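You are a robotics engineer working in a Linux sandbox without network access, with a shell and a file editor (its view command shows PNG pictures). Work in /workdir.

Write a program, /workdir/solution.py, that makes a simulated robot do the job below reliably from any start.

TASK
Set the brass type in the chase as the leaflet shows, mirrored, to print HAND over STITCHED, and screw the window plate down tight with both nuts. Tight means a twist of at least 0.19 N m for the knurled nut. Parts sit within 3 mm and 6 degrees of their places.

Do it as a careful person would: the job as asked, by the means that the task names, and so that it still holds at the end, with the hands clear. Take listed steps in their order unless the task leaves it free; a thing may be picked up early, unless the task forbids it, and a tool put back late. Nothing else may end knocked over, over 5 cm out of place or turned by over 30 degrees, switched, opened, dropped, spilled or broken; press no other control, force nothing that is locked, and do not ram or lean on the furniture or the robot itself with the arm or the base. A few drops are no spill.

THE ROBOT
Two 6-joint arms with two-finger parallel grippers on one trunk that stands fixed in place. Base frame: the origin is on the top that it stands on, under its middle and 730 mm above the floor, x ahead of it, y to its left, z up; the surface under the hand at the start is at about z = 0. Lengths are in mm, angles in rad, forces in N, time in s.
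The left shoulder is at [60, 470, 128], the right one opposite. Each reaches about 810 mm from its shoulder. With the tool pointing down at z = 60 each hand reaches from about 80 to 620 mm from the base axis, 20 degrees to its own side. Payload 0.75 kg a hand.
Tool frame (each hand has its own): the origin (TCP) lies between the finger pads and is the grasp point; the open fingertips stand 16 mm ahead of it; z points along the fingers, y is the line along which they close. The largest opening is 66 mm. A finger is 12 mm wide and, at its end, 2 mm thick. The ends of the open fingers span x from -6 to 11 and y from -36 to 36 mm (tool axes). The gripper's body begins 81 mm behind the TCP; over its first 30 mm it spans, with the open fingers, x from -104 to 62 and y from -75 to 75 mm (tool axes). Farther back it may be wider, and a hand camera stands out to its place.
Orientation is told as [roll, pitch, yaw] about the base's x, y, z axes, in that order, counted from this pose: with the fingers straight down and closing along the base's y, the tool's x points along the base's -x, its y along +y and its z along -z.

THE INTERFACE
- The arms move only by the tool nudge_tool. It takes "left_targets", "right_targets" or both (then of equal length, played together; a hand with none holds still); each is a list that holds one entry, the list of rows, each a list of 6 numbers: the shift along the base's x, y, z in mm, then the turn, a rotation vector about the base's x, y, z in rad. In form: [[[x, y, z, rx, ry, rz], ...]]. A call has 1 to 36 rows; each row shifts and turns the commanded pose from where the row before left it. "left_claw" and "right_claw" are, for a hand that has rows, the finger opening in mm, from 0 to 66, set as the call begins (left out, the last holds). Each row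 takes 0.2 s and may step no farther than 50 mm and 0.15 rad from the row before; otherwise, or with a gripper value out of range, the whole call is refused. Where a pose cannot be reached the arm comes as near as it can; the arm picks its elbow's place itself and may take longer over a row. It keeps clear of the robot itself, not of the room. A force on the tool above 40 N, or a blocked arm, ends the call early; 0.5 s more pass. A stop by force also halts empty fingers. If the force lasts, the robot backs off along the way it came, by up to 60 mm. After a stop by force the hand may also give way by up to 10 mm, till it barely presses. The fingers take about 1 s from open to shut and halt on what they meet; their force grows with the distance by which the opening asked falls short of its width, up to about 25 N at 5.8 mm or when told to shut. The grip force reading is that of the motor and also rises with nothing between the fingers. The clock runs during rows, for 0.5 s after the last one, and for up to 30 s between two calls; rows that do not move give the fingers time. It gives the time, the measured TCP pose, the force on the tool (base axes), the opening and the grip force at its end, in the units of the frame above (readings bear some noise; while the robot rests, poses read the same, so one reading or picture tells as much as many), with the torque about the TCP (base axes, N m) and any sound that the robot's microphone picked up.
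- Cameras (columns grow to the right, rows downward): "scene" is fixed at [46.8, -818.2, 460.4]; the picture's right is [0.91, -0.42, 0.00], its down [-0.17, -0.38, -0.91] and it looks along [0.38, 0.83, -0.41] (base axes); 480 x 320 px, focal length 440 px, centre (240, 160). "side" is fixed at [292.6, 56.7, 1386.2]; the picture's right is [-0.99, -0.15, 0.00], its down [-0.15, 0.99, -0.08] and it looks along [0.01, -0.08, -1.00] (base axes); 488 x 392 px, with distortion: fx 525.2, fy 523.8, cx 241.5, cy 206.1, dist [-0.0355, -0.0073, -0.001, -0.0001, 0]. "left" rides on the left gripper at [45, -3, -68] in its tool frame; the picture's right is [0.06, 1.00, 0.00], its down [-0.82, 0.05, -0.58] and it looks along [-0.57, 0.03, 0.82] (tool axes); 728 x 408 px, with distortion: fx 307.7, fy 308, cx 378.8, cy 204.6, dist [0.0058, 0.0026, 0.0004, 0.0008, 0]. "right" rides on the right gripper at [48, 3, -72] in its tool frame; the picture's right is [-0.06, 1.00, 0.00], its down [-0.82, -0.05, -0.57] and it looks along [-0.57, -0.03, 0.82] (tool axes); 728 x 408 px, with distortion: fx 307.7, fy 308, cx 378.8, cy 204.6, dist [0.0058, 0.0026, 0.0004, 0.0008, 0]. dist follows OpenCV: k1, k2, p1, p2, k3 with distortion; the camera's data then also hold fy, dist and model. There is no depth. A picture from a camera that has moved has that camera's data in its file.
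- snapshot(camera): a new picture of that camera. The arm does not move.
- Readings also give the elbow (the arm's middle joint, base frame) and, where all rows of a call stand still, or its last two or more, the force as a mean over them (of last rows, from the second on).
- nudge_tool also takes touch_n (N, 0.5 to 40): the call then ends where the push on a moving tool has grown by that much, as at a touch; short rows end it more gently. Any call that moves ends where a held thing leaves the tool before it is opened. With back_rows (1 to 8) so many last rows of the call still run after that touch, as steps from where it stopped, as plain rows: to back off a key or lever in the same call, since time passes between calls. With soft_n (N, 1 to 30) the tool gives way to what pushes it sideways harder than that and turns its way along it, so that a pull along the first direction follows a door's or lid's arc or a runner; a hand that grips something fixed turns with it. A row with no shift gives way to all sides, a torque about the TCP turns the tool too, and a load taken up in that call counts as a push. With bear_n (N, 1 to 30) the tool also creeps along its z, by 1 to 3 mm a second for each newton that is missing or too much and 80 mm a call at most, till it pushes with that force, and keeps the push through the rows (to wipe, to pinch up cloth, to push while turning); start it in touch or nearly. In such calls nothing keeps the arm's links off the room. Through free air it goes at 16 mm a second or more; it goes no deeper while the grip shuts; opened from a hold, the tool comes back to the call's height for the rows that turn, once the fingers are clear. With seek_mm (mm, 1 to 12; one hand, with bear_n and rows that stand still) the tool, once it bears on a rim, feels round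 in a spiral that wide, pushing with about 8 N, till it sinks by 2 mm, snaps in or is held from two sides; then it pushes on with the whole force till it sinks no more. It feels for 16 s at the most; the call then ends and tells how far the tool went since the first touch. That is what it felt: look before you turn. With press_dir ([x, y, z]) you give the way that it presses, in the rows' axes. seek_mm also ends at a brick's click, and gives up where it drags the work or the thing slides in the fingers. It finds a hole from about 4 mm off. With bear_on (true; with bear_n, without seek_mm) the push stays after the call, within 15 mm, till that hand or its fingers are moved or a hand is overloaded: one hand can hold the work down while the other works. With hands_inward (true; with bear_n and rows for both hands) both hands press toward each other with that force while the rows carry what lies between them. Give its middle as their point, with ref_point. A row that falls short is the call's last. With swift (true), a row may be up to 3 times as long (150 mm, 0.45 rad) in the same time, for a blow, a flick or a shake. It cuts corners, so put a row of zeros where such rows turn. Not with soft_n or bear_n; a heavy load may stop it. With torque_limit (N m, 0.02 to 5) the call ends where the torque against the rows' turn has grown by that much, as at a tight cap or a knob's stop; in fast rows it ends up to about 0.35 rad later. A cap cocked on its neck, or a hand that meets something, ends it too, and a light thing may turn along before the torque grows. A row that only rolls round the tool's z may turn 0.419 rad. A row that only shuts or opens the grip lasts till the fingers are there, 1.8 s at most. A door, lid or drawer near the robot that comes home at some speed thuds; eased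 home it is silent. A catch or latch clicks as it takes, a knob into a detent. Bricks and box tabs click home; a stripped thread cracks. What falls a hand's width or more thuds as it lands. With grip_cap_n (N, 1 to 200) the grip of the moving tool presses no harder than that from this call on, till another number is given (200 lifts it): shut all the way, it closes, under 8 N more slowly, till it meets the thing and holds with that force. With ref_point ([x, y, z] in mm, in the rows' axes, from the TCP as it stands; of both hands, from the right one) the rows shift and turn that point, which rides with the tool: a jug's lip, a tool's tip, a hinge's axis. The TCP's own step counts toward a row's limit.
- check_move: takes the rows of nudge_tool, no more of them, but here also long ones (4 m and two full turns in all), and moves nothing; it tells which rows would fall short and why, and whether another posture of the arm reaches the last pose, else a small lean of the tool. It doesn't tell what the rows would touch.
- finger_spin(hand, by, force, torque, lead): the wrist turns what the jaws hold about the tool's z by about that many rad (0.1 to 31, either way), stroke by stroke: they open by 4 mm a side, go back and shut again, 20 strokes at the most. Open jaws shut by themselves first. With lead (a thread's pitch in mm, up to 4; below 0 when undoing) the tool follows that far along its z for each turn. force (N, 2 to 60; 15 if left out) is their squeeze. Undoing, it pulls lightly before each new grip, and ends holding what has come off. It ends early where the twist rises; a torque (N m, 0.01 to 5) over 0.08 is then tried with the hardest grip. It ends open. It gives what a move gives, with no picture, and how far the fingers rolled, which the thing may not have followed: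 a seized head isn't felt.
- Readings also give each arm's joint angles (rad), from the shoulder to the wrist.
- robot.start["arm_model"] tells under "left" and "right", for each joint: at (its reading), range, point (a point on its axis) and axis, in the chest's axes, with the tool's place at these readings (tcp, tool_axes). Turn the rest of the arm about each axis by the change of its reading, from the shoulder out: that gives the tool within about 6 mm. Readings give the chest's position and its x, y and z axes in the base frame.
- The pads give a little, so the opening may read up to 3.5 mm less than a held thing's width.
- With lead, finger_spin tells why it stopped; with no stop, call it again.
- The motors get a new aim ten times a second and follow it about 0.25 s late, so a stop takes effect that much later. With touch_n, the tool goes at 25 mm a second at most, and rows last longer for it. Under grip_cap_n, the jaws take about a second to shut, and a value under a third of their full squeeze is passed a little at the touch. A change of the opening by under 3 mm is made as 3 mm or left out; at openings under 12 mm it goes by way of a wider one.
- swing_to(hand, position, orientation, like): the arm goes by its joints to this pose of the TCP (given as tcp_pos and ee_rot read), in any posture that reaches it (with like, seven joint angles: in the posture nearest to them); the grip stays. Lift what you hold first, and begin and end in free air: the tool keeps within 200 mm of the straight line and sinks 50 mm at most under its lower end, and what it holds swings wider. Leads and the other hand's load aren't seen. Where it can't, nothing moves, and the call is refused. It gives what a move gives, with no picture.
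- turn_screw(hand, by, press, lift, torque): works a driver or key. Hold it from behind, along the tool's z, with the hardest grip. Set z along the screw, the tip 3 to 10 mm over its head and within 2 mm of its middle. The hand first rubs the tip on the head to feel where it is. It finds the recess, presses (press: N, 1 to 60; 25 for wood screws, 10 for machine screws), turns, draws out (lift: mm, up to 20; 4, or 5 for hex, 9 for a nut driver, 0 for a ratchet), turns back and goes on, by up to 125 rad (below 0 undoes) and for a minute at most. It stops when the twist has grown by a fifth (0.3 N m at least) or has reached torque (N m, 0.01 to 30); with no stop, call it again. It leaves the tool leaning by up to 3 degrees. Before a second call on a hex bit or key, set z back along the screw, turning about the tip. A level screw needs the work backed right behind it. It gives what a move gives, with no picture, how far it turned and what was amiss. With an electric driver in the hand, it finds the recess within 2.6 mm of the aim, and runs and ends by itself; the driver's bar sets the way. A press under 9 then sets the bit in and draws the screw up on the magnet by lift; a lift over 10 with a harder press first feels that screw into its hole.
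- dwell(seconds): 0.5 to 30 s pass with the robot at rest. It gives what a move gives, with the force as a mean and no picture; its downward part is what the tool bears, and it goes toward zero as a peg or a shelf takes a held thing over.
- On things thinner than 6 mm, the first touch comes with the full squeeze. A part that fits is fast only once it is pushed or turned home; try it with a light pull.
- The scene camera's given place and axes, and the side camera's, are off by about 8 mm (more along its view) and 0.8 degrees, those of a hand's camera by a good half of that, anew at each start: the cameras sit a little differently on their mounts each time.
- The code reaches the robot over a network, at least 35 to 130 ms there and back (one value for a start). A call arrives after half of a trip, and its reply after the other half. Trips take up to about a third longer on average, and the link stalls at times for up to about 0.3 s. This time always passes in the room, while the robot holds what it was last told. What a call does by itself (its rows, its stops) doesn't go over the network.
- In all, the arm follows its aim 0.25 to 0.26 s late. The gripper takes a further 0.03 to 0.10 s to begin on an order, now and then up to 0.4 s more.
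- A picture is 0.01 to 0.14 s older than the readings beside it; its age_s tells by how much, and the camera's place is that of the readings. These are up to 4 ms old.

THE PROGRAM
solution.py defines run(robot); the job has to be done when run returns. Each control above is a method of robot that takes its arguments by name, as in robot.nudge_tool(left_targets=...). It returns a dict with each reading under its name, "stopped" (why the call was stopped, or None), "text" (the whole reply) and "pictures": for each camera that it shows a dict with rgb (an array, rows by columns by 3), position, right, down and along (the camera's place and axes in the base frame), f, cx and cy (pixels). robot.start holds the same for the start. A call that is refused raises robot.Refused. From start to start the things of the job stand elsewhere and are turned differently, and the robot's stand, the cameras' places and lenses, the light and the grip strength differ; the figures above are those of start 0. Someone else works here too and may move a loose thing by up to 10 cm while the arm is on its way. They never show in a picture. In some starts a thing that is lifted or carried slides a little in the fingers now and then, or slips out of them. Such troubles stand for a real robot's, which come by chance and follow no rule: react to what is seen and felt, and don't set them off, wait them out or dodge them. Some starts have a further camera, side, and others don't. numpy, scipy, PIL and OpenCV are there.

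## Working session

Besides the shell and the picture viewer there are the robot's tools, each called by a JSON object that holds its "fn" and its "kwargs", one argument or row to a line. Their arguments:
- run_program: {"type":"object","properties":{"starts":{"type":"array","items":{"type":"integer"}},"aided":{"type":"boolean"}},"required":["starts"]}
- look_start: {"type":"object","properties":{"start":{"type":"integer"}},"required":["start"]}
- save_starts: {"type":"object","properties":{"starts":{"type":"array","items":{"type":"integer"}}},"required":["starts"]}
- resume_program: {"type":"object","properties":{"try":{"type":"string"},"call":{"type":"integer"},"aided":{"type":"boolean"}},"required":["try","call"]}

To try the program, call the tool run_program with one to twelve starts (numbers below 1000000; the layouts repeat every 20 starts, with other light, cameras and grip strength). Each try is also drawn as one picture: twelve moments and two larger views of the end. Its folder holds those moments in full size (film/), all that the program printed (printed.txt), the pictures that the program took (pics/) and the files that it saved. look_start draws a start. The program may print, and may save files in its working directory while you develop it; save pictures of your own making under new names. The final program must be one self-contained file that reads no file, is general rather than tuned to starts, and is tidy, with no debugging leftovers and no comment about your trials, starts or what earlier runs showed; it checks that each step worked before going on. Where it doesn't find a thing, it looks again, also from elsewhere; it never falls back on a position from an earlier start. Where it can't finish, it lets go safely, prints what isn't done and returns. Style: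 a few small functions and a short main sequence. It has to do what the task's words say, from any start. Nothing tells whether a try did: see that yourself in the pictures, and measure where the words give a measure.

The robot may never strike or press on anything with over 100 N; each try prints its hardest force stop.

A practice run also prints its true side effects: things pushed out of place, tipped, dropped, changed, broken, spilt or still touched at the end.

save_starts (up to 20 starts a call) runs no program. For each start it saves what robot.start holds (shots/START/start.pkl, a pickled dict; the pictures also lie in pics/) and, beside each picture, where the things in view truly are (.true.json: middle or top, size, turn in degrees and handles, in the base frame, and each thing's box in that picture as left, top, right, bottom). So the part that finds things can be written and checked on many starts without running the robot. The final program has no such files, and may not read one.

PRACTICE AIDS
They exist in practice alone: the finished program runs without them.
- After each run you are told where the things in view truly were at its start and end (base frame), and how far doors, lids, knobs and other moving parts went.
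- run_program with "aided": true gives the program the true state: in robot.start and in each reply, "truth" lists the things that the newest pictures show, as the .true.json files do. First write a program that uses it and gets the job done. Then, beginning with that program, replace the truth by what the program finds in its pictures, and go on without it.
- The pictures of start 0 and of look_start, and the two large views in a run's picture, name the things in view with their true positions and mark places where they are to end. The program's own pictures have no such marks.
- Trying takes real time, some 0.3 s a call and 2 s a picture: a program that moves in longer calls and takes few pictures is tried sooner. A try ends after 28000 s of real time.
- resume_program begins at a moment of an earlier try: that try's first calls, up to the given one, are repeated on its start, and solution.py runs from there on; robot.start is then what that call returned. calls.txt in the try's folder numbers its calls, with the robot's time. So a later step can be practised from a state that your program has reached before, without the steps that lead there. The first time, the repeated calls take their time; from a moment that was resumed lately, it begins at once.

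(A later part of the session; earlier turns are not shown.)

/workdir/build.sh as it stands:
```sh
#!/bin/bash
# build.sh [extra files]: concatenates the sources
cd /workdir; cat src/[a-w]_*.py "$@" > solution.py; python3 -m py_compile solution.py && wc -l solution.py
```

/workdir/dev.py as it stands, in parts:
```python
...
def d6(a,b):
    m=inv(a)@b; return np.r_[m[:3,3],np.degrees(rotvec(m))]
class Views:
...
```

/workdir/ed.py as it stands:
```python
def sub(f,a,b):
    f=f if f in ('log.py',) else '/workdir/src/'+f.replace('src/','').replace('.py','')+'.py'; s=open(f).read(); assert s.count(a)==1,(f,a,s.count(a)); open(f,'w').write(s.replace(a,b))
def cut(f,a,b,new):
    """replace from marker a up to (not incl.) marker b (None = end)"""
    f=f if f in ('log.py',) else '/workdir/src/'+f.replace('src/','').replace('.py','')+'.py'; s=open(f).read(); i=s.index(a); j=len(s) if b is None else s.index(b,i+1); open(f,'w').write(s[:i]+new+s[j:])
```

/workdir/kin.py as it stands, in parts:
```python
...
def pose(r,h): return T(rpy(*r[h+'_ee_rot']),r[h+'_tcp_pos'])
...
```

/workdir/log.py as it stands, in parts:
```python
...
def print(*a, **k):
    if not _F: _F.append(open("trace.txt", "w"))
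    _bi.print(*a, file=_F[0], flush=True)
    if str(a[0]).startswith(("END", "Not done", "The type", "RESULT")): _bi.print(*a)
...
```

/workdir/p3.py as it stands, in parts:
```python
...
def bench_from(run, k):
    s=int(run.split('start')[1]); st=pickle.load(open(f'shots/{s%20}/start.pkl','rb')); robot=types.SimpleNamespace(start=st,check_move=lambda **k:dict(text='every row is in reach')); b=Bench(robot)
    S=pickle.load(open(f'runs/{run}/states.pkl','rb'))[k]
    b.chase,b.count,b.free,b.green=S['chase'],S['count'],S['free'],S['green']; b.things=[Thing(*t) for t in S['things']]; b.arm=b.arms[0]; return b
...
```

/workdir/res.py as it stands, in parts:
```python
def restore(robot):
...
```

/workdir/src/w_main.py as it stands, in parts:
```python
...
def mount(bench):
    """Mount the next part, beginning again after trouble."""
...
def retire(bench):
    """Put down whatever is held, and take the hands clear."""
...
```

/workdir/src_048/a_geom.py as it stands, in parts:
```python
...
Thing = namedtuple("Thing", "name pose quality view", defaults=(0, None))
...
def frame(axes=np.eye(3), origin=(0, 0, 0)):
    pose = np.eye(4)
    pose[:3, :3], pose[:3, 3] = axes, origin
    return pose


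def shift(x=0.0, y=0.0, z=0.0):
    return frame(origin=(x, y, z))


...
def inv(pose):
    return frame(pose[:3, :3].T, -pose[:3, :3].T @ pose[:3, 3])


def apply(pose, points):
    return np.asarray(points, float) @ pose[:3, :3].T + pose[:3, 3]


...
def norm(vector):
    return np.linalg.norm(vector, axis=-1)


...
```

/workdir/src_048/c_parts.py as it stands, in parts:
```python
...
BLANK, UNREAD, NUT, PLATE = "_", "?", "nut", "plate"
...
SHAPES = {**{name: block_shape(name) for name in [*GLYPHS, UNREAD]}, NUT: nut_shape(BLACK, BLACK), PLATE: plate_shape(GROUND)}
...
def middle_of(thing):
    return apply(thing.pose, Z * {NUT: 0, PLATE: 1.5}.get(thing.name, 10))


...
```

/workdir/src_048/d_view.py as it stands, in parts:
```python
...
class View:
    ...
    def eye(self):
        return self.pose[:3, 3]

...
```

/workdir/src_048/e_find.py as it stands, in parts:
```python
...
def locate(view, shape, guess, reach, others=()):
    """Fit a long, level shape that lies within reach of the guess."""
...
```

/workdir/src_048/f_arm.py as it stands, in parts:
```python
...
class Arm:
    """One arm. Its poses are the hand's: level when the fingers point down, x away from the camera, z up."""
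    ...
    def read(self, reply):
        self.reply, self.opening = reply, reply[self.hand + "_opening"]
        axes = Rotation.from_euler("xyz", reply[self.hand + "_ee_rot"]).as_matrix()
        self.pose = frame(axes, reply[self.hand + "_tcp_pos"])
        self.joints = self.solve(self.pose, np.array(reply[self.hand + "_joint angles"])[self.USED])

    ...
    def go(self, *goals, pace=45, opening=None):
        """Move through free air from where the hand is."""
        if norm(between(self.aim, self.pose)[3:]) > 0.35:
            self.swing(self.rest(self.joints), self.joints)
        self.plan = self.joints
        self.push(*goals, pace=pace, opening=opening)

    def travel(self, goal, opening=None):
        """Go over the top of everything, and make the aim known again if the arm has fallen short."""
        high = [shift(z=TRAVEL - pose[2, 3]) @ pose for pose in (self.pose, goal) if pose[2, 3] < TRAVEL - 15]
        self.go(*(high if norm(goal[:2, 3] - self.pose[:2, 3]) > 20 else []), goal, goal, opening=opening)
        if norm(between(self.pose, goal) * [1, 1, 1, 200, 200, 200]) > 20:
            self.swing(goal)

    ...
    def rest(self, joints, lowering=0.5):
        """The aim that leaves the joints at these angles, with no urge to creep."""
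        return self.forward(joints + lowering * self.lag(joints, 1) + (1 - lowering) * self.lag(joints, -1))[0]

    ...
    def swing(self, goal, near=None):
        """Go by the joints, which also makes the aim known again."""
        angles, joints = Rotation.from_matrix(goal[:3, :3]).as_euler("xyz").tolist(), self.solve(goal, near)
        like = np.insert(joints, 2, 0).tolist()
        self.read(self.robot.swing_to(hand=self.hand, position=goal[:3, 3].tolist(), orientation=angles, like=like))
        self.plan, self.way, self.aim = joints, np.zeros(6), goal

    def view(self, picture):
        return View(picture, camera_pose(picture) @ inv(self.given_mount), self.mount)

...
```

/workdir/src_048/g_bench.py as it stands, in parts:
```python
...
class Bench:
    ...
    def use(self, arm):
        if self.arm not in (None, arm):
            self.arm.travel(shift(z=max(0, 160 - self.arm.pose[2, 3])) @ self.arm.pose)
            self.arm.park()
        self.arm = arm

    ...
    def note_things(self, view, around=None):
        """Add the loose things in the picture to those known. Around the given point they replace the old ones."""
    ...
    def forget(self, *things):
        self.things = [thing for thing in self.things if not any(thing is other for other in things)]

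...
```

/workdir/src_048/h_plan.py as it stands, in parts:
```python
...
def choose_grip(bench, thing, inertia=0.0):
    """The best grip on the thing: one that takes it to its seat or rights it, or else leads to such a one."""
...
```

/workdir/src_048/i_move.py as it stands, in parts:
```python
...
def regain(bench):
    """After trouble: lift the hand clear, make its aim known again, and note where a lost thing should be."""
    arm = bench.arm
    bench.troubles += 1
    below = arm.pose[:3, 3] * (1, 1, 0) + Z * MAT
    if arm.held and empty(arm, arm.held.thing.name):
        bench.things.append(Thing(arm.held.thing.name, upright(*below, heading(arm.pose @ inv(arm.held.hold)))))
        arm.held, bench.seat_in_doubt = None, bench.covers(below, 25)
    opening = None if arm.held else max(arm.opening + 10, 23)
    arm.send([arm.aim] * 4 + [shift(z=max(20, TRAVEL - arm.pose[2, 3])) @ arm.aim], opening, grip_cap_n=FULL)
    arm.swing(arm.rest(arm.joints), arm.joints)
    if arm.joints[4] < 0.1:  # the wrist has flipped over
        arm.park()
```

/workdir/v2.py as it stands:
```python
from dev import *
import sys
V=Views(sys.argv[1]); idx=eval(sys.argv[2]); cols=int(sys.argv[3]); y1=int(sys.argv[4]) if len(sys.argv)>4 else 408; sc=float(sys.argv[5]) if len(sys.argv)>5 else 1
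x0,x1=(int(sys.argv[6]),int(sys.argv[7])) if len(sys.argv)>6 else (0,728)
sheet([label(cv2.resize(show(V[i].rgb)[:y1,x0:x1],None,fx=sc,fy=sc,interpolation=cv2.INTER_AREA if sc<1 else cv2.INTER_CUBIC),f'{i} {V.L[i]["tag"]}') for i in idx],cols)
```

View /workdir/view/a.png

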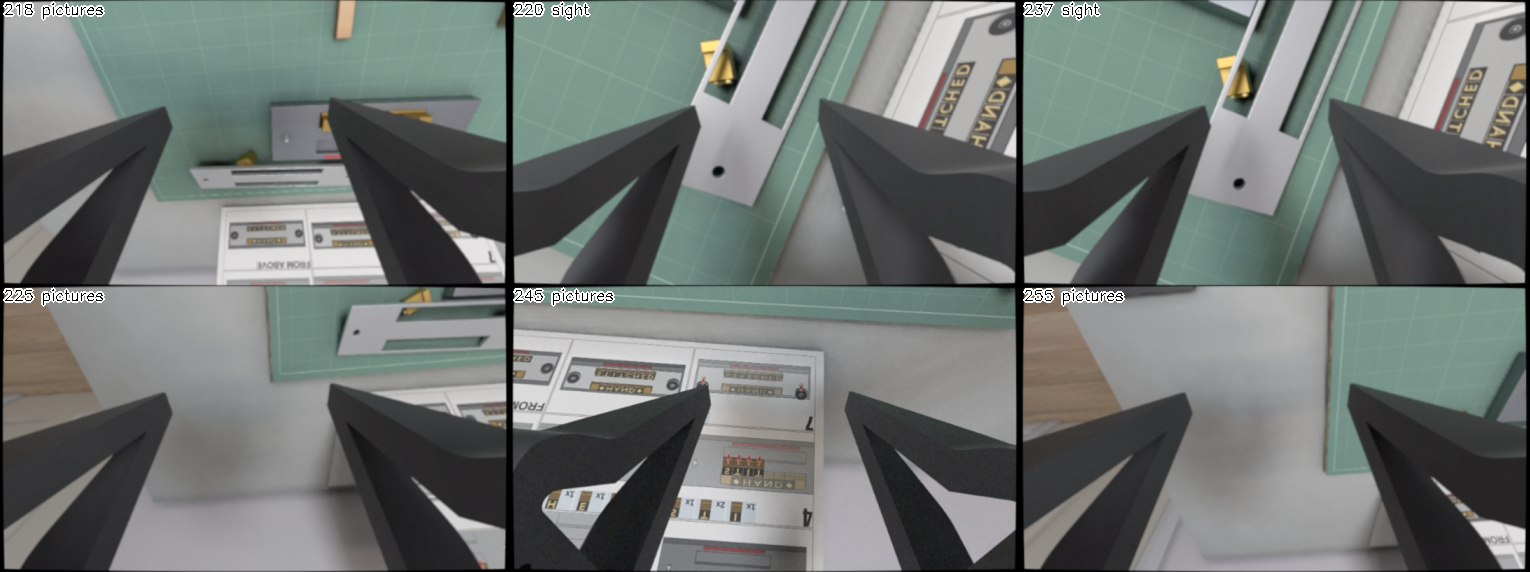

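```bash
cd /workdir && sed -n '1,21p;84,121p' runs/048_start72/trace.txt | cut -c1-170; ./py v2.py 048_start72 "[3,109,110,111,113,114,115,116,117]" 3 408 0.7; cat > /tmp/c.py <<'E'
from dev import *
R=pickle.load(open('runs/048_start72/reads.pkl','rb'))
V=Views('048_start72')
t0,t1=V.L[113]['t'],V.L[117]['t']
for i in range(109,119): print(i,V.L[i]['tag'],V.L[i]['t'],V.L[i]['h'],d6(np.eye(4),V.L[i]['hand']).round())
for r in R:
    if t0<=r[0]<=t1: print(round(r[0],1),r[1],r[2].round(2),np.round(r[4]),round(r[7],1),r[8])
E
./py /tmp/c.py
```

```text
survey chase [312.5  25.1  22.1   1.4  -2.8  92.8] free 112
  nut [ 112  195   12 -128] 1.01
  A [220 370  24 -27] 0.89
  D [195 253  19  45] 0.92
  H [ 369  332   26 -164] 0.93
  I [333 195  16 169] 0.91
  E [359 371  35 -19] 0.92
  N [ 383  149   26 -163] 0.92
  S [392 -34  10 -14] 0.90
  D [257 226  28  72] 0.92
  H [223 107  18 -66] 0.89
  _ [ 248   27   10 -172] 0.93
  C [288 415  28 108] 0.84
  nut~0.2 [102 -10  34 -30] 0.93
  ?~0.1 [ 247 -343    4  -39] 0.96
  * [ 360 -189   20  -80] 0.88
  T [ 298 -230   27  -92] 0.84
  _~-0.2 [ 254 -245    7   49] 0.66
  T [ 254 -246   26 -128] 0.87
  _ [233 -47  22 127] 0.97
  plate [163  61  25  91] 0.89
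== * 6  t=320 view 85 real 823 cpu 69
  sight v85 * [ 302   47   13 -176] 0.75 -> None
  sight v86 ?~-0.2 [219  54  22 140] 0.83 -> ?~-0.2 [208  56  15 138] 0.89
  pick left skew 0.0 cost 3.72 direct 1 lean None op 18 x [ 5.7  6.3 -5.3] z [3.6 3.9 8.5]
   held v89 op 10.9 off [-1.   0.  -0.4  0.4  1.2  0.4]
   TROUBLE stopped in row 1 (left hand): the held thing left the tool; the commanded pose is now the measured one
  sight v90 ? [215  60  25 137] 0.00 -> ?~-1.0 [ 192   85   11 -168] 0.77
  sight v91 ?~-1.0 [ 192   85   11 -168] 0.77 -> ?~-0.2 [ 192   79   20 -165] 0.88
  sight v92 ?~-0.2 [ 192   79   20 -165] 0.88 -> ?~-0.1 [ 193   80   12 -165] 0.88
  sight v93 ?~-0.1 [ 193   80   12 -165] 0.88 -> ?~-0.2 [ 200   82   19 -164] 0.88
  pick left skew 0.0 cost 9.01 direct 0 lean 0.0 op 28 x [ 2.8 -9.6 -0. ] z [-0.1 -0.  10. ]
   held v98 op 15.7 off [-1.4 -1.8 -1.6  2.   1.6 -1.4]
  ASIDE v103 ?~-0.2 [ 320  240   24 -118] 1.00
  sight v104 ?~0.1 [ 247 -343    4  -39] 0.96 -> _~-0.1 [ 232 -344    5  149] 0.82
  pick right skew 0.0 cost 1.44 direct 1 lean None op 28 x [ 6.2 -5.8 -5.3] z [ 4.  -3.5  8.5]
   held v107 op 12.7 off [ 3.6  0.3  5.8 -0.1 -0.4  0.3]
  ASIDE v109 _ [ 240 -100   25   59] 1.00
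  sight v110 ?~-0.2 [ 320  240   24 -118] 1.00 -> ?~-0.2 [ 320  244   19 -116] 0.90
  sight v111 ?~-0.2 [ 320  244   19 -116] 0.90 -> ?~-0.2 [ 326  245   18 -118] 0.87
  pick left skew 0.0 cost 1.76 direct 1 lean None op 28 x [-7.5  3.9 -5.3] z [-4.7  2.4  8.5]
   held v115 op 15.3 off [-3.5 -0.1  0.2  1.1  2.3  0.4]
   TROUBLE stopped in row 23 (left hand): the arm was blocked (hand on something outside); the commanded pose is now the measured one
  ASIDE v116 ? [ 300 -140   25   29] 1.00
    v117 None q 0.00 0.86/394 C [286.   16.3  28.4  88.8] F [-4  7 -1]
    v118 None q 0.00 0.86/396 C [286.1  16.2  28.5  88.8] F [-4  7 -1]
   IN PLACE False [ 0.8  1.2 -0.1  0.   0.   1.4] q 0.08/8
   FALLEN IN False v118
  sight v119 * [267 -21  32  89] 1.00 -> None
  sight v120 ? [ 300 -140   25   29] 1.00 -> None
  sight v121 * [ 241 -114   22 -121] 0.82 -> * [ 242 -110   24 -121] 0.92
  pick right skew 0.0 cost 0.05 direct 1 lean None op 28 x [5.2 8.5 0.4] z [-0.6 -0.1 10. ]
   held v125 op 12.7 off [-0.1  0.1  0.5  0.1 -0.6  0.3]
    v126 [-7.2 -3.4 42.3 -7.4  0.3 -0.1] q 0.74 0.78/240 C [283.5  15.6  32.5  89.2] F [-1 -5 -2]
    v127 [-6.8 -4.4 10.3 -6.6  0.4 -0.2] q 0.88 0.75/228 C [281.2  15.8  31.9  89.4] F [0 2 1]
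    v128 [ 1.3 -0.2 -1.1 -0.2 -0.3  0.1] q 0.79 0.73/262 C [281.1  14.7  31.3  89.3] F [-3 -8  3]
    v129 None q 0.00 0.80/629 C [284.4  14.7  31.7  88.9] F [ 0  0 -2]
   IN PLACE True [ 0.2 -0.1  1.7 -0.2 -1.1  0. ] q 0.58/95
== _ 7  t=568 view 130 real 1306 cpu 114
109 put_aside 457.3 right [ 219. -134.  100.   20.  -34.   58.]
110 sight 479.0 left [ 305.  253.   98.    7.  -12. -118.]
111 sight 485.1 left [281. 262.  87. -43.   7. 148.]
112 pick 490.3 left [310. 254.  46. -43.  10. 147.]
113 pick 492.3 left [308. 250.  35. -40.   9. 150.]
114 pick 495.2 left [317. 246.  28. -40.   5. 151.]
115 pick 498.7 left [316. 244.  95. -40.   5. 151.]
116 put_aside 510.2 left [295. -98. 107. -17. -39. -64.]
117 fallen_in 523.6 left [285. -21. 106.   2.  -3. -87.]
118 in_place 523.6 left [285. -21. 106.   2.  -3. -87.]
492.3 left [ 0.84 -0.07  2.49 -0.71  0.31 -2.11] [-2.  1.  1.] 28.6 push
493.4 left [ 0.87 -0.02  2.44 -0.8   0.36 -2.  ] [-3.  6.  6.] 28.3 push
494.2 left [ 0.87 -0.01  2.44 -0.79  0.37 -2.  ] [-4.  7. 10.] 28.3 push
495.2 left [ 0.86 -0.01  2.44 -0.78  0.36 -2.03] [ 4.  0. 18.] 28.1 push
496.1 left [ 0.86 -0.01  2.43 -0.78  0.36 -2.03] [ 0. -0. -3.] 28.6 relax
497.1 left [ 0.86 -0.01  2.43 -0.78  0.35 -2.02] [-0.  2. -0.] 15.5 relax
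498.7 left [ 0.87 -0.19  2.34 -0.46  0.57 -2.37] [ 1. -1. -5.] 15.3 push
505.0 left [ 1.22  0.53  1.36 -0.27  0.57  0.2 ] [1. 1. 0.] 14.0 push
506.6 left [ 1.22  0.53  1.34 -0.25  0.63  0.18] [ 1.  2. -4.] 14.0 regain
507.4 left [ 1.22  0.53  1.33 -0.24  0.63  0.18] [ 1. -1. -2.] 14.0 regain
509.3 left [ 1.22  0.53  1.37 -0.26  0.56  0.22] [11. -5. 14.] 14.1 push
510.2 left [ 1.22  0.53  1.37 -0.27  0.57  0.22] [ 9.  0. 11.] 14.1 travel
512.3 left [ 1.22  0.74  1.17 -0.22  0.59  0.26] [1. 9. 4.] 13.9 push
513.5 left [ 1.21  0.75  1.16 -0.22  0.58  0.27] [3. 2. 8.] 14.0 push
514.5 left [ 1.21  0.75  1.16 -0.23  0.57  0.28] [4. 1. 8.] 14.1 push
515.5 left [ 1.21  0.76  1.16 -0.24  0.56  0.29] [ 6.  1. 11.] 14.1 push
516.5 left [ 1.21  0.76  1.17 -0.25  0.55  0.28] [ 8. -2. 11.] 14.1 push
517.4 left [ 1.21  0.76  1.17 -0.24  0.55  0.26] [ 2. -3.  1.] 14.0 relax
519.4 left [ 1.21  0.76  1.17 -0.24  0.54  0.26] [ 1. -3.  0.] 28.8 grip
521.0 left [ 1.23  0.58  1.35 -0.27  0.55  0.3 ] [ 2. -7. -2.] 28.8 push
523.6 left [ 1.16  0.68  0.95 -0.06  1.48 -0.36] [-4.  7. -1.] 49.8 push
```

View /workdir/view/a.png

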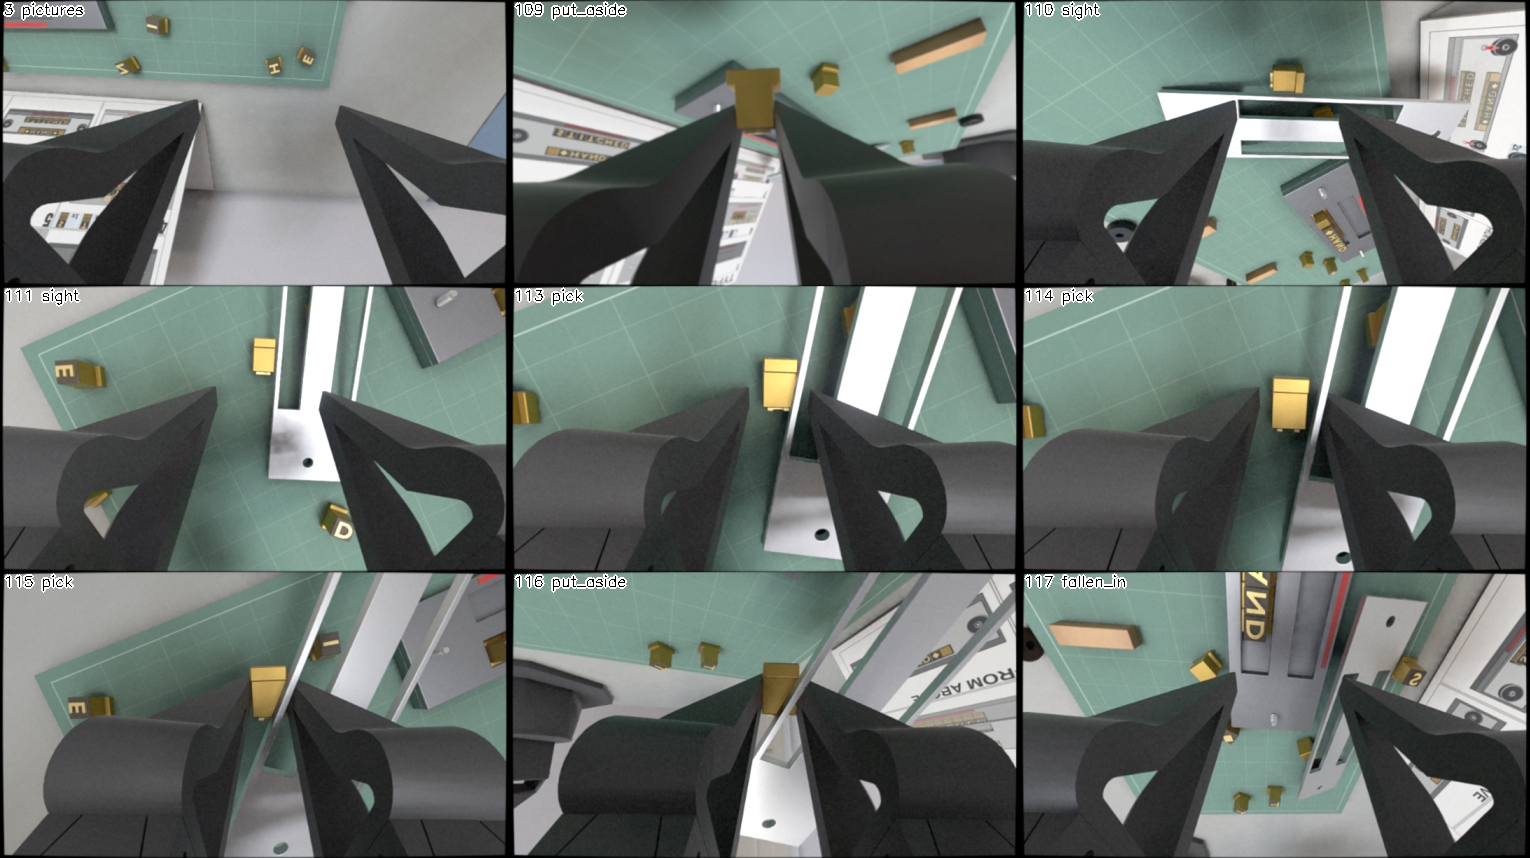

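```bash
cd /workdir && cat > /tmp/e.py <<'E'
from ed import sub
s=open('src/f_arm.py').read(); print(s.count('self.swing(self.rest(self.joints), self.joints)'))
open('src/f_arm.py','w').write(s.replace('self.swing(self.rest(self.joints), self.joints)','self.regain_aim()'))
sub('f_arm','''        """Go by the joints, which also makes the aim known again."""''','''        """Go by the joints."""''')
sub('f_arm','''    def view(self, picture):''','''    def regain_aim(self):
        """Make the aim known again: where the hand is, but clear of the joints' ends."""
        joints = np.clip(self.joints, *(self.ranges + (0.06, -0.06)).T)
        self.swing(self.rest(joints), joints)

    def view(self, picture):''')
sub('i_move','''    arm.swing(arm.rest(arm.joints), arm.joints)
    if arm.joints[4] < 0.1:  # the wrist has flipped over
''','''    arm.regain_aim()
    if arm.joints[4] < 0.1 or bench.troubles > 3 and not arm.held:  # the wrist has flipped over, or the arm is stuck
''')
sub('g_bench','''            self.arm.travel(shift(z=max(0, 160 - self.arm.pose[2, 3])) @ self.arm.pose)''','''            self.arm.go(shift(z=max(0, 160 - self.arm.pose[2, 3])) @ self.arm.pose)''')
E
./py /tmp/e.py; grep -n "ranges" src/*.py; cat mkres.py; ./py v2.py 048_start72 "[86,88,89,90,91,93,95,97,98]" 3 408 0.7
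```

```text
3
src/f_arm.py:18:        self.at, self.ranges = np.array(model["at"])[self.USED], np.array(model["range"])[self.USED]
src/f_arm.py:194:        joints = np.clip(self.joints, *(self.ranges + (0.06, -0.06)).T)
# mkres.py run start idx -> res.py : restore(robot) gives the bench as at states[idx] of that run
import sys,pickle,base64,zlib,glob
run,start,idx=sys.argv[1],int(sys.argv[2]),int(sys.argv[3])
s=pickle.load(open(f'shots/{start}/start.pkl','rb'))
s['pictures']={h:{k:v for k,v in s['pictures'][h].items() if k!='rgb'} for h in ('left','right')}
st=pickle.load(open(glob.glob(f'runs/{run}*/states.pkl')[0],'rb'))[idx]
blob=base64.b64encode(zlib.compress(pickle.dumps((s,st)))).decode()
open('res.py','w').write(f'''

def restore(robot):
    import base64, zlib
    s, st = _pk.loads(zlib.decompress(base64.b64decode("{blob}")))
    class Proxy:
        start = s
    bench = Bench(Proxy)
    for arm, m in zip(bench.arms, st["mounts"]):
        arm.robot, arm.mount = robot, m
        arm.read(robot.start)
    bench.chase, bench.count, bench.free, bench.green = st["chase"], st["count"], st["free"], st["green"]
    bench.things = [Thing(*t) for t in st["things"]]
    bench.surveys = 1
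    for arm in bench.arms:
        if norm(arm.pose[:3, 3] - (230, 380 * arm.side, 250)) > 30: bench.arm = arm
        arm.swing(shift(z=10) @ arm.pose)
    bench.arm = bench.arm or bench.arms[0]
    print("restored", bench.count, bench.arm.hand, [_p(t) for t in bench.things])
    return bench
''')
print(st['count'],st['t'],[t[0] for t in st['things']])
```

View /workdir/view/a.png

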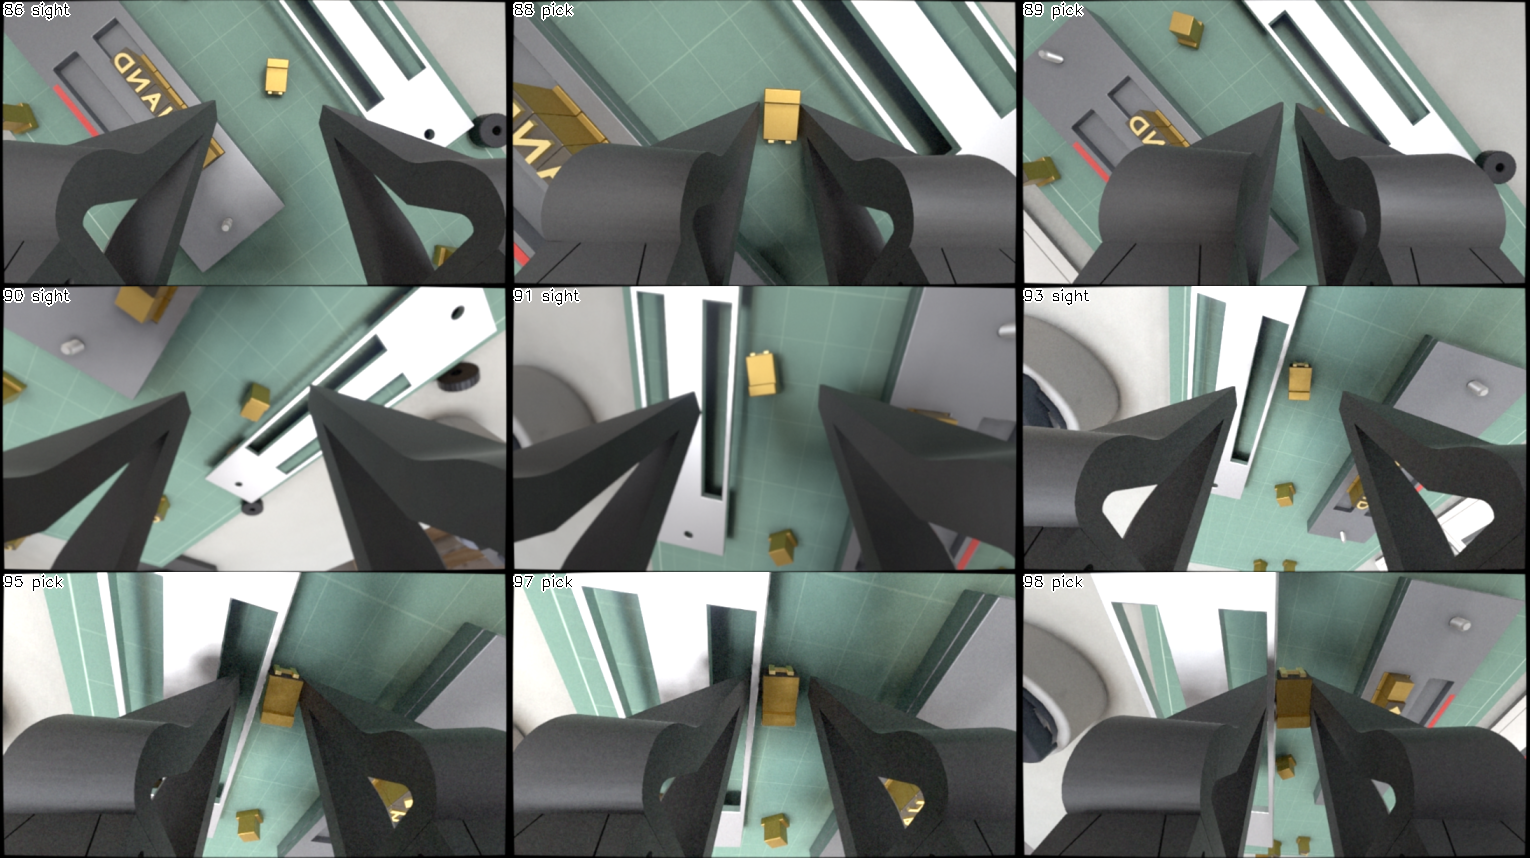

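```bash
cd /workdir && cat p3.py | head -30; cat > /tmp/e.py <<'E'
from ed import sub
sub('h_plan','''        gaps[near] = np.minimum(gaps[near], norm(np.maximum(abs(apply(inv(pose), points[near])) - size, 0)))
''','''        beyond = abs(apply(inv(pose), points[near])) - size
        gaps[near] = np.minimum(gaps[near], norm(np.maximum(beyond, 0)) + np.minimum(beyond.max(-1), 0))
''')
sub('g_bench','''                size = {NUT: (13, 13, 4.5), PLATE: (113, 29, 2)}.get(other.name, (7.2, 9, 12))
                boxes.append((frame(other.pose[:3, :3], middle_of(other)), size))
''','''                size = {NUT: (13, 13, 4.5), PLATE: (113, 29, 10)}.get(other.name, (7.2, 9, 12))
                boxes.append((frame(other.pose[:3, :3], middle_of(other) - 8 * Z * (other.name == PLATE)), size))
''')
sub('g_bench','''    @staticmethod
    def in_plain_sight''','''    def note_plate(self, view, point):
        """Bring the plate's pose up to date, if it lies close to the point."""
        for plate in [thing for thing in self.things if thing.name == PLATE]:
            if (abs(apply(inv(plate.pose), point)[:2]) < (160, 80)).all():
                pose, share, count = locate(view, SHAPES[PLATE], plate.pose, 33)
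                if share > 0.7 and count > 100:
                    self.forget(plate)
                    self.things.append(plate._replace(pose=pose))

    @staticmethod
    def in_plain_sight''')
sub('i_move','''    bench.forget(hint)
    like =''','''    bench.forget(hint)
    bench.note_plate(view, place)
    like =''')
E
./py /tmp/e.py; cat > /tmp/c.py <<'E'
from p3 import *
import time
V=Views('048_start72')
Arm.reaches=lambda *a: True
for k in (90,91,92,93):
    b=bench_from('048_start72',6); b.arm=b.arms[0]
    v=V[k]; place=np.array([195,80,22.])
    seen=b.note_things(v,place); t0=time.time()
    pl=[t for t in b.things if t.name==PLATE][0]; b.note_plate(v,place); p2=[t for t in b.things if t.name==PLATE][0]
    t=min(seen,key=lambda t:norm(middle_of(t)[:2]-place[:2]))
    print(k,'plate',d6(np.eye(4),pl.pose).round(),'->',d6(np.eye(4),p2.pose).round(),round(time.time()-t0,2),'block',t.name,middle_of(t).round(),'rel',apply(inv(p2.pose),middle_of(t)).round())
    g=choose_grip(b,t); H=g.thing.pose@g.hold
    print('   ',g.arm.hand,round(g.cost,2),g.opening,g.direct,'closing',H[:3,1].round(2),'z',H[:3,2].round(2))
E
./py /tmp/c.py
```

```text
from dev import *
import types
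def bench_from(run, k):
    s=int(run.split('start')[1]); st=pickle.load(open(f'shots/{s%20}/start.pkl','rb')); robot=types.SimpleNamespace(start=st,check_move=lambda **k:dict(text='every row is in reach')); b=Bench(robot)
    S=pickle.load(open(f'runs/{run}/states.pkl','rb'))[k]
    b.chase,b.count,b.free,b.green=S['chase'],S['count'],S['free'],S['green']; b.things=[Thing(*t) for t in S['things']]; b.arm=b.arms[0]; return b
if __name__=='__main__':
 for run in ['030_start%d'%k for k in (0,1,2,5,9,12,13,16,19)]:
  for count in (17,18):
    b=bench_from(run,-1); b.count=count; b.things=[]
    t=turned_over(Thing(NUT,b.chase@SEATS[count]@shift(z=1),1)); txt=''
    for k in range(4):
        g=choose_grip(b,t); b.forget(t)
        if g is None: txt+='NOGRIP'; break
        b.arm=g.arm; txt+=' %s d%d(%.1f) z%.2f'%(g.arm.hand[0],g.direct,g.cost,t.pose[2,2])
        if g.direct and stands(t): break
        c,h,t=resting_place(b,g)
        if t is None: txt+='NOROOM'; break
        txt+=' [%.1f %s]'%(c,t.pose[:2,3].round())
        b.things.append(t)
    print(run,count,txt)
90 plate [163.  61.  23.   1.  -3.  91.] -> [163.  61.  23.   1.  -3.  91.] 0.39 block ? [192.  85.  11.] rel [ 23. -29. -14.]
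    left 19.34 28.5 True closing [ 0.98  0.21 -0.08] z [ 0.17 -0.43  0.89]
91 plate [163.  61.  23.   1.  -3.  91.] -> [163.  61.  23.   1.  -3.  91.] 0.37 block ? [192.  79.  20.] rel [ 17. -29.  -5.]
    left 13.85 28.5 True closing [-0.96 -0.25  0.1 ] z [-0.05  0.53  0.84]
92 plate [163.  61.  23.   1.  -3.  91.] -> [149.  55.  19.   2.  -3.  89.] 0.25 block ? [193.  80.  12.] rel [ 25. -44.  -9.]
    left 4.23 32 False closing [-0.26  0.96 -0.1 ] z [0.31 0.18 0.93]
93 plate [163.  61.  23.   1.  -3.  91.] -> [156.  56.  24.   1.  -4.  90.] 0.29 block ? [200.  82.  19.] rel [ 25. -44.  -8.]
    left 4.08 37 False closing [-0.28  0.95 -0.17] z [0.28 0.25 0.93]
```

```bash
cd /workdir && cat > /tmp/c.py <<'E'
from p3 import *
for run in ('048_start72','048_start69','048_start66','048_start75'):
    V=Views(run); S=pickle.load(open(f'runs/{run}/states.pkl','rb'))
    pl=[Thing(*t) for t in S[0]['things'] if t[0]==PLATE][0]; out=[]
    for k,l in enumerate(V.L):
        if l['tag']=='sight' and l['count']<16 and k<(94 if '72' in run else 999) and (abs(apply(inv(pl.pose),l['hand'][:3,3])[:2])<(190,110)).all():
            pose,share,count=locate(V[k],SHAPES[PLATE],pl.pose,33)
            print(run[4:],k,round(share,2),count,d6(pl.pose,pose).round())
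E
./py /tmp/c.py; ./py mkres.py 048_start69 9 17; cat > x14.py <<'E'
CAP = 420
def main(robot):
    bench = restore(robot)
    try:
        while bench.count < 18: mount(bench)
    except Unfinished as e: print("END", e, bench.count)
    finally:
        print("RESULT count", bench.count)
        retire(bench)
E
sed -i 's/arm.swing(shift(z=10) @ arm.pose)/arm.regain_aim()/' res.py; ./build.sh log.py res.py x14.py
```

```text
start72 20 0.02 6 [-29. -33.  10.  -0.  -0.   0.]
start72 36 0.7 208 [-10.  10.   4.  -3.   3.  -0.]
start72 43 0.72 169 [-5.  6. -1.  3. -1. -1.]
start72 44 0.94 235 [-8.  3.  5. -1.  0.  0.]
start72 76 0.87 400 [-1.  6. -1. -0. -0. -1.]
start72 86 0.83 215 [-5. 13.  1.  1.  0. -2.]
start72 90 0.59 257 [-7. 10.  3. -2.  3. -0.]
start72 91 0.62 223 [-9. 13.  3. -1.  2.  0.]
start72 92 0.78 288 [-6. 14. -3.  1. -0. -2.]
start72 93 0.72 312 [-5.  7.  2. -1.  0. -1.]
start69 56 0.92 12 [-4. -2.  2.  0. -0. -0.]
start69 95 0.85 39 [ 8. 13.  9.  7.  2.  2.]
17 656.2 ['nut', 'nut']
1928 solution.py
```

```bash
cd /workdir && sed -i 's/if share > 0.7 and count > 100:/if share > 0.55 and count > 100:/' src/g_bench.py && ./build.sh log.py res.py x14.py
```

```text
1928 solution.py
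```

{"fn": "resume_program", "kwargs": {
  "try": "048_start69",
  "call": 567,
  "aided": true
}}

```text
start 69: the program crashed; ended at 656 s after 0 calls; force stops 0; side effects: none; picture: runs/049_start69/film.png
truly, at the start (base frame, mm): type chase middle [250.0, 46.0, 29.0], turned -90.0 degrees; letter a block middle [326.0, 298.0, 27.0], turned 27.0 degrees; letter c block middle [348.0, 364.0, 27.0], turned -117.0 degrees; letter d block middle [351.0, 98.0, 27.0], turned 53.0 degrees; letter d block middle [313.0, 115.0, 27.0], turned -77.0 degrees; letter e block middle [282.0, 284.0, 27.0], turned -10.0 degrees; letter h block middle [252.0, 280.0, 27.0], turned -10.0 degrees; letter h block middle [350.0, 207.0, 27.0], turned 49.0 degrees; letter i block middle [376.0, 30.0, 27.0], turned -154.0 degrees; letter n block middle [233.0, -98.0, 27.0], turned -54.0 degrees; letter s block middle [185.0, -99.0, 27.0], turned 126.0 degrees; letter t block middle [381.0, -182.0, 27.0], turned 21.0 degrees; letter t block middle [223.0, -207.0, 27.0], turned -69.0 degrees; blank spacing block middle [339.0, -74.0, 25.0], turned 3.0 degrees; blank spacing block middle [187.0, -163.0, 25.0], turned -11.0 degrees; lozenge block middle [284.0, -303.0, 27.0], turned 114.0 degrees
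truly, at the end (base frame, mm): type chase middle [250.0, 45.0, 29.0], turned -90.0 degrees; letter a block middle [268.0, 37.0, 37.0], turned -90.0 degrees; letter c block middle [232.0, 52.0, 37.0], turned -90.0 degrees; letter d block middle [268.0, 67.0, 37.0], turned -90.0 degrees; letter d block middle [232.0, 97.0, 37.0], turned -90.0 degrees; letter e block middle [232.0, 82.0, 37.0], turned -90.0 degrees; letter h block middle [232.0, 67.0, 37.0], turned -90.0 degrees; letter h block middle [268.0, 22.0, 37.0], turned 90.0 degrees; letter i block middle [232.0, 22.0, 37.0], turned 90.0 degrees; letter n block middle [268.0, 52.0, 37.0], turned -90.0 degrees; letter s block middle [232.0, -8.0, 37.0], turned -90.0 degrees; letter t block middle [232.0, 37.0, 37.0], turned -90.0 degrees; letter t block middle [232.0, 7.0, 37.0], turned -90.0 degrees; blank spacing block middle [268.0, -8.0, 35.0], turned -90.0 degrees; blank spacing block middle [268.0, 97.0, 35.0], turned 90.0 degrees; lozenge block middle [268.0, 82.0, 37.0], turned -90.0 degrees
END DEV TIME CAP
END t=0 calls 1 views 0 real 965 cpu 1 mem 99
Traceback (most recent call last):
  File "solution.py", line 1898, in run
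    _pk.dump(LOG, open("log.pkl", "wb")); _pk.dump(READS, open("reads.pkl", "wb")); _pk.dump(STATES + [_state(_S["bench"])], open("states.pkl", "wb"))
                                                                                                       ~~~~~~^^^^^^^^^^^^^
  File "solution.py", line 1857, in _state
    return dict(chase=b.chase, count=b.count, things=[t._replace(view=None)[:3] for t in b.things], free=b.free, green=b.green, mounts=[a.mount for a in b.arms], t=_S["t"], n=len(LOG))
                      ^^^^^^^
AttributeError: 'Bench' object has no attribute 'chase'
```

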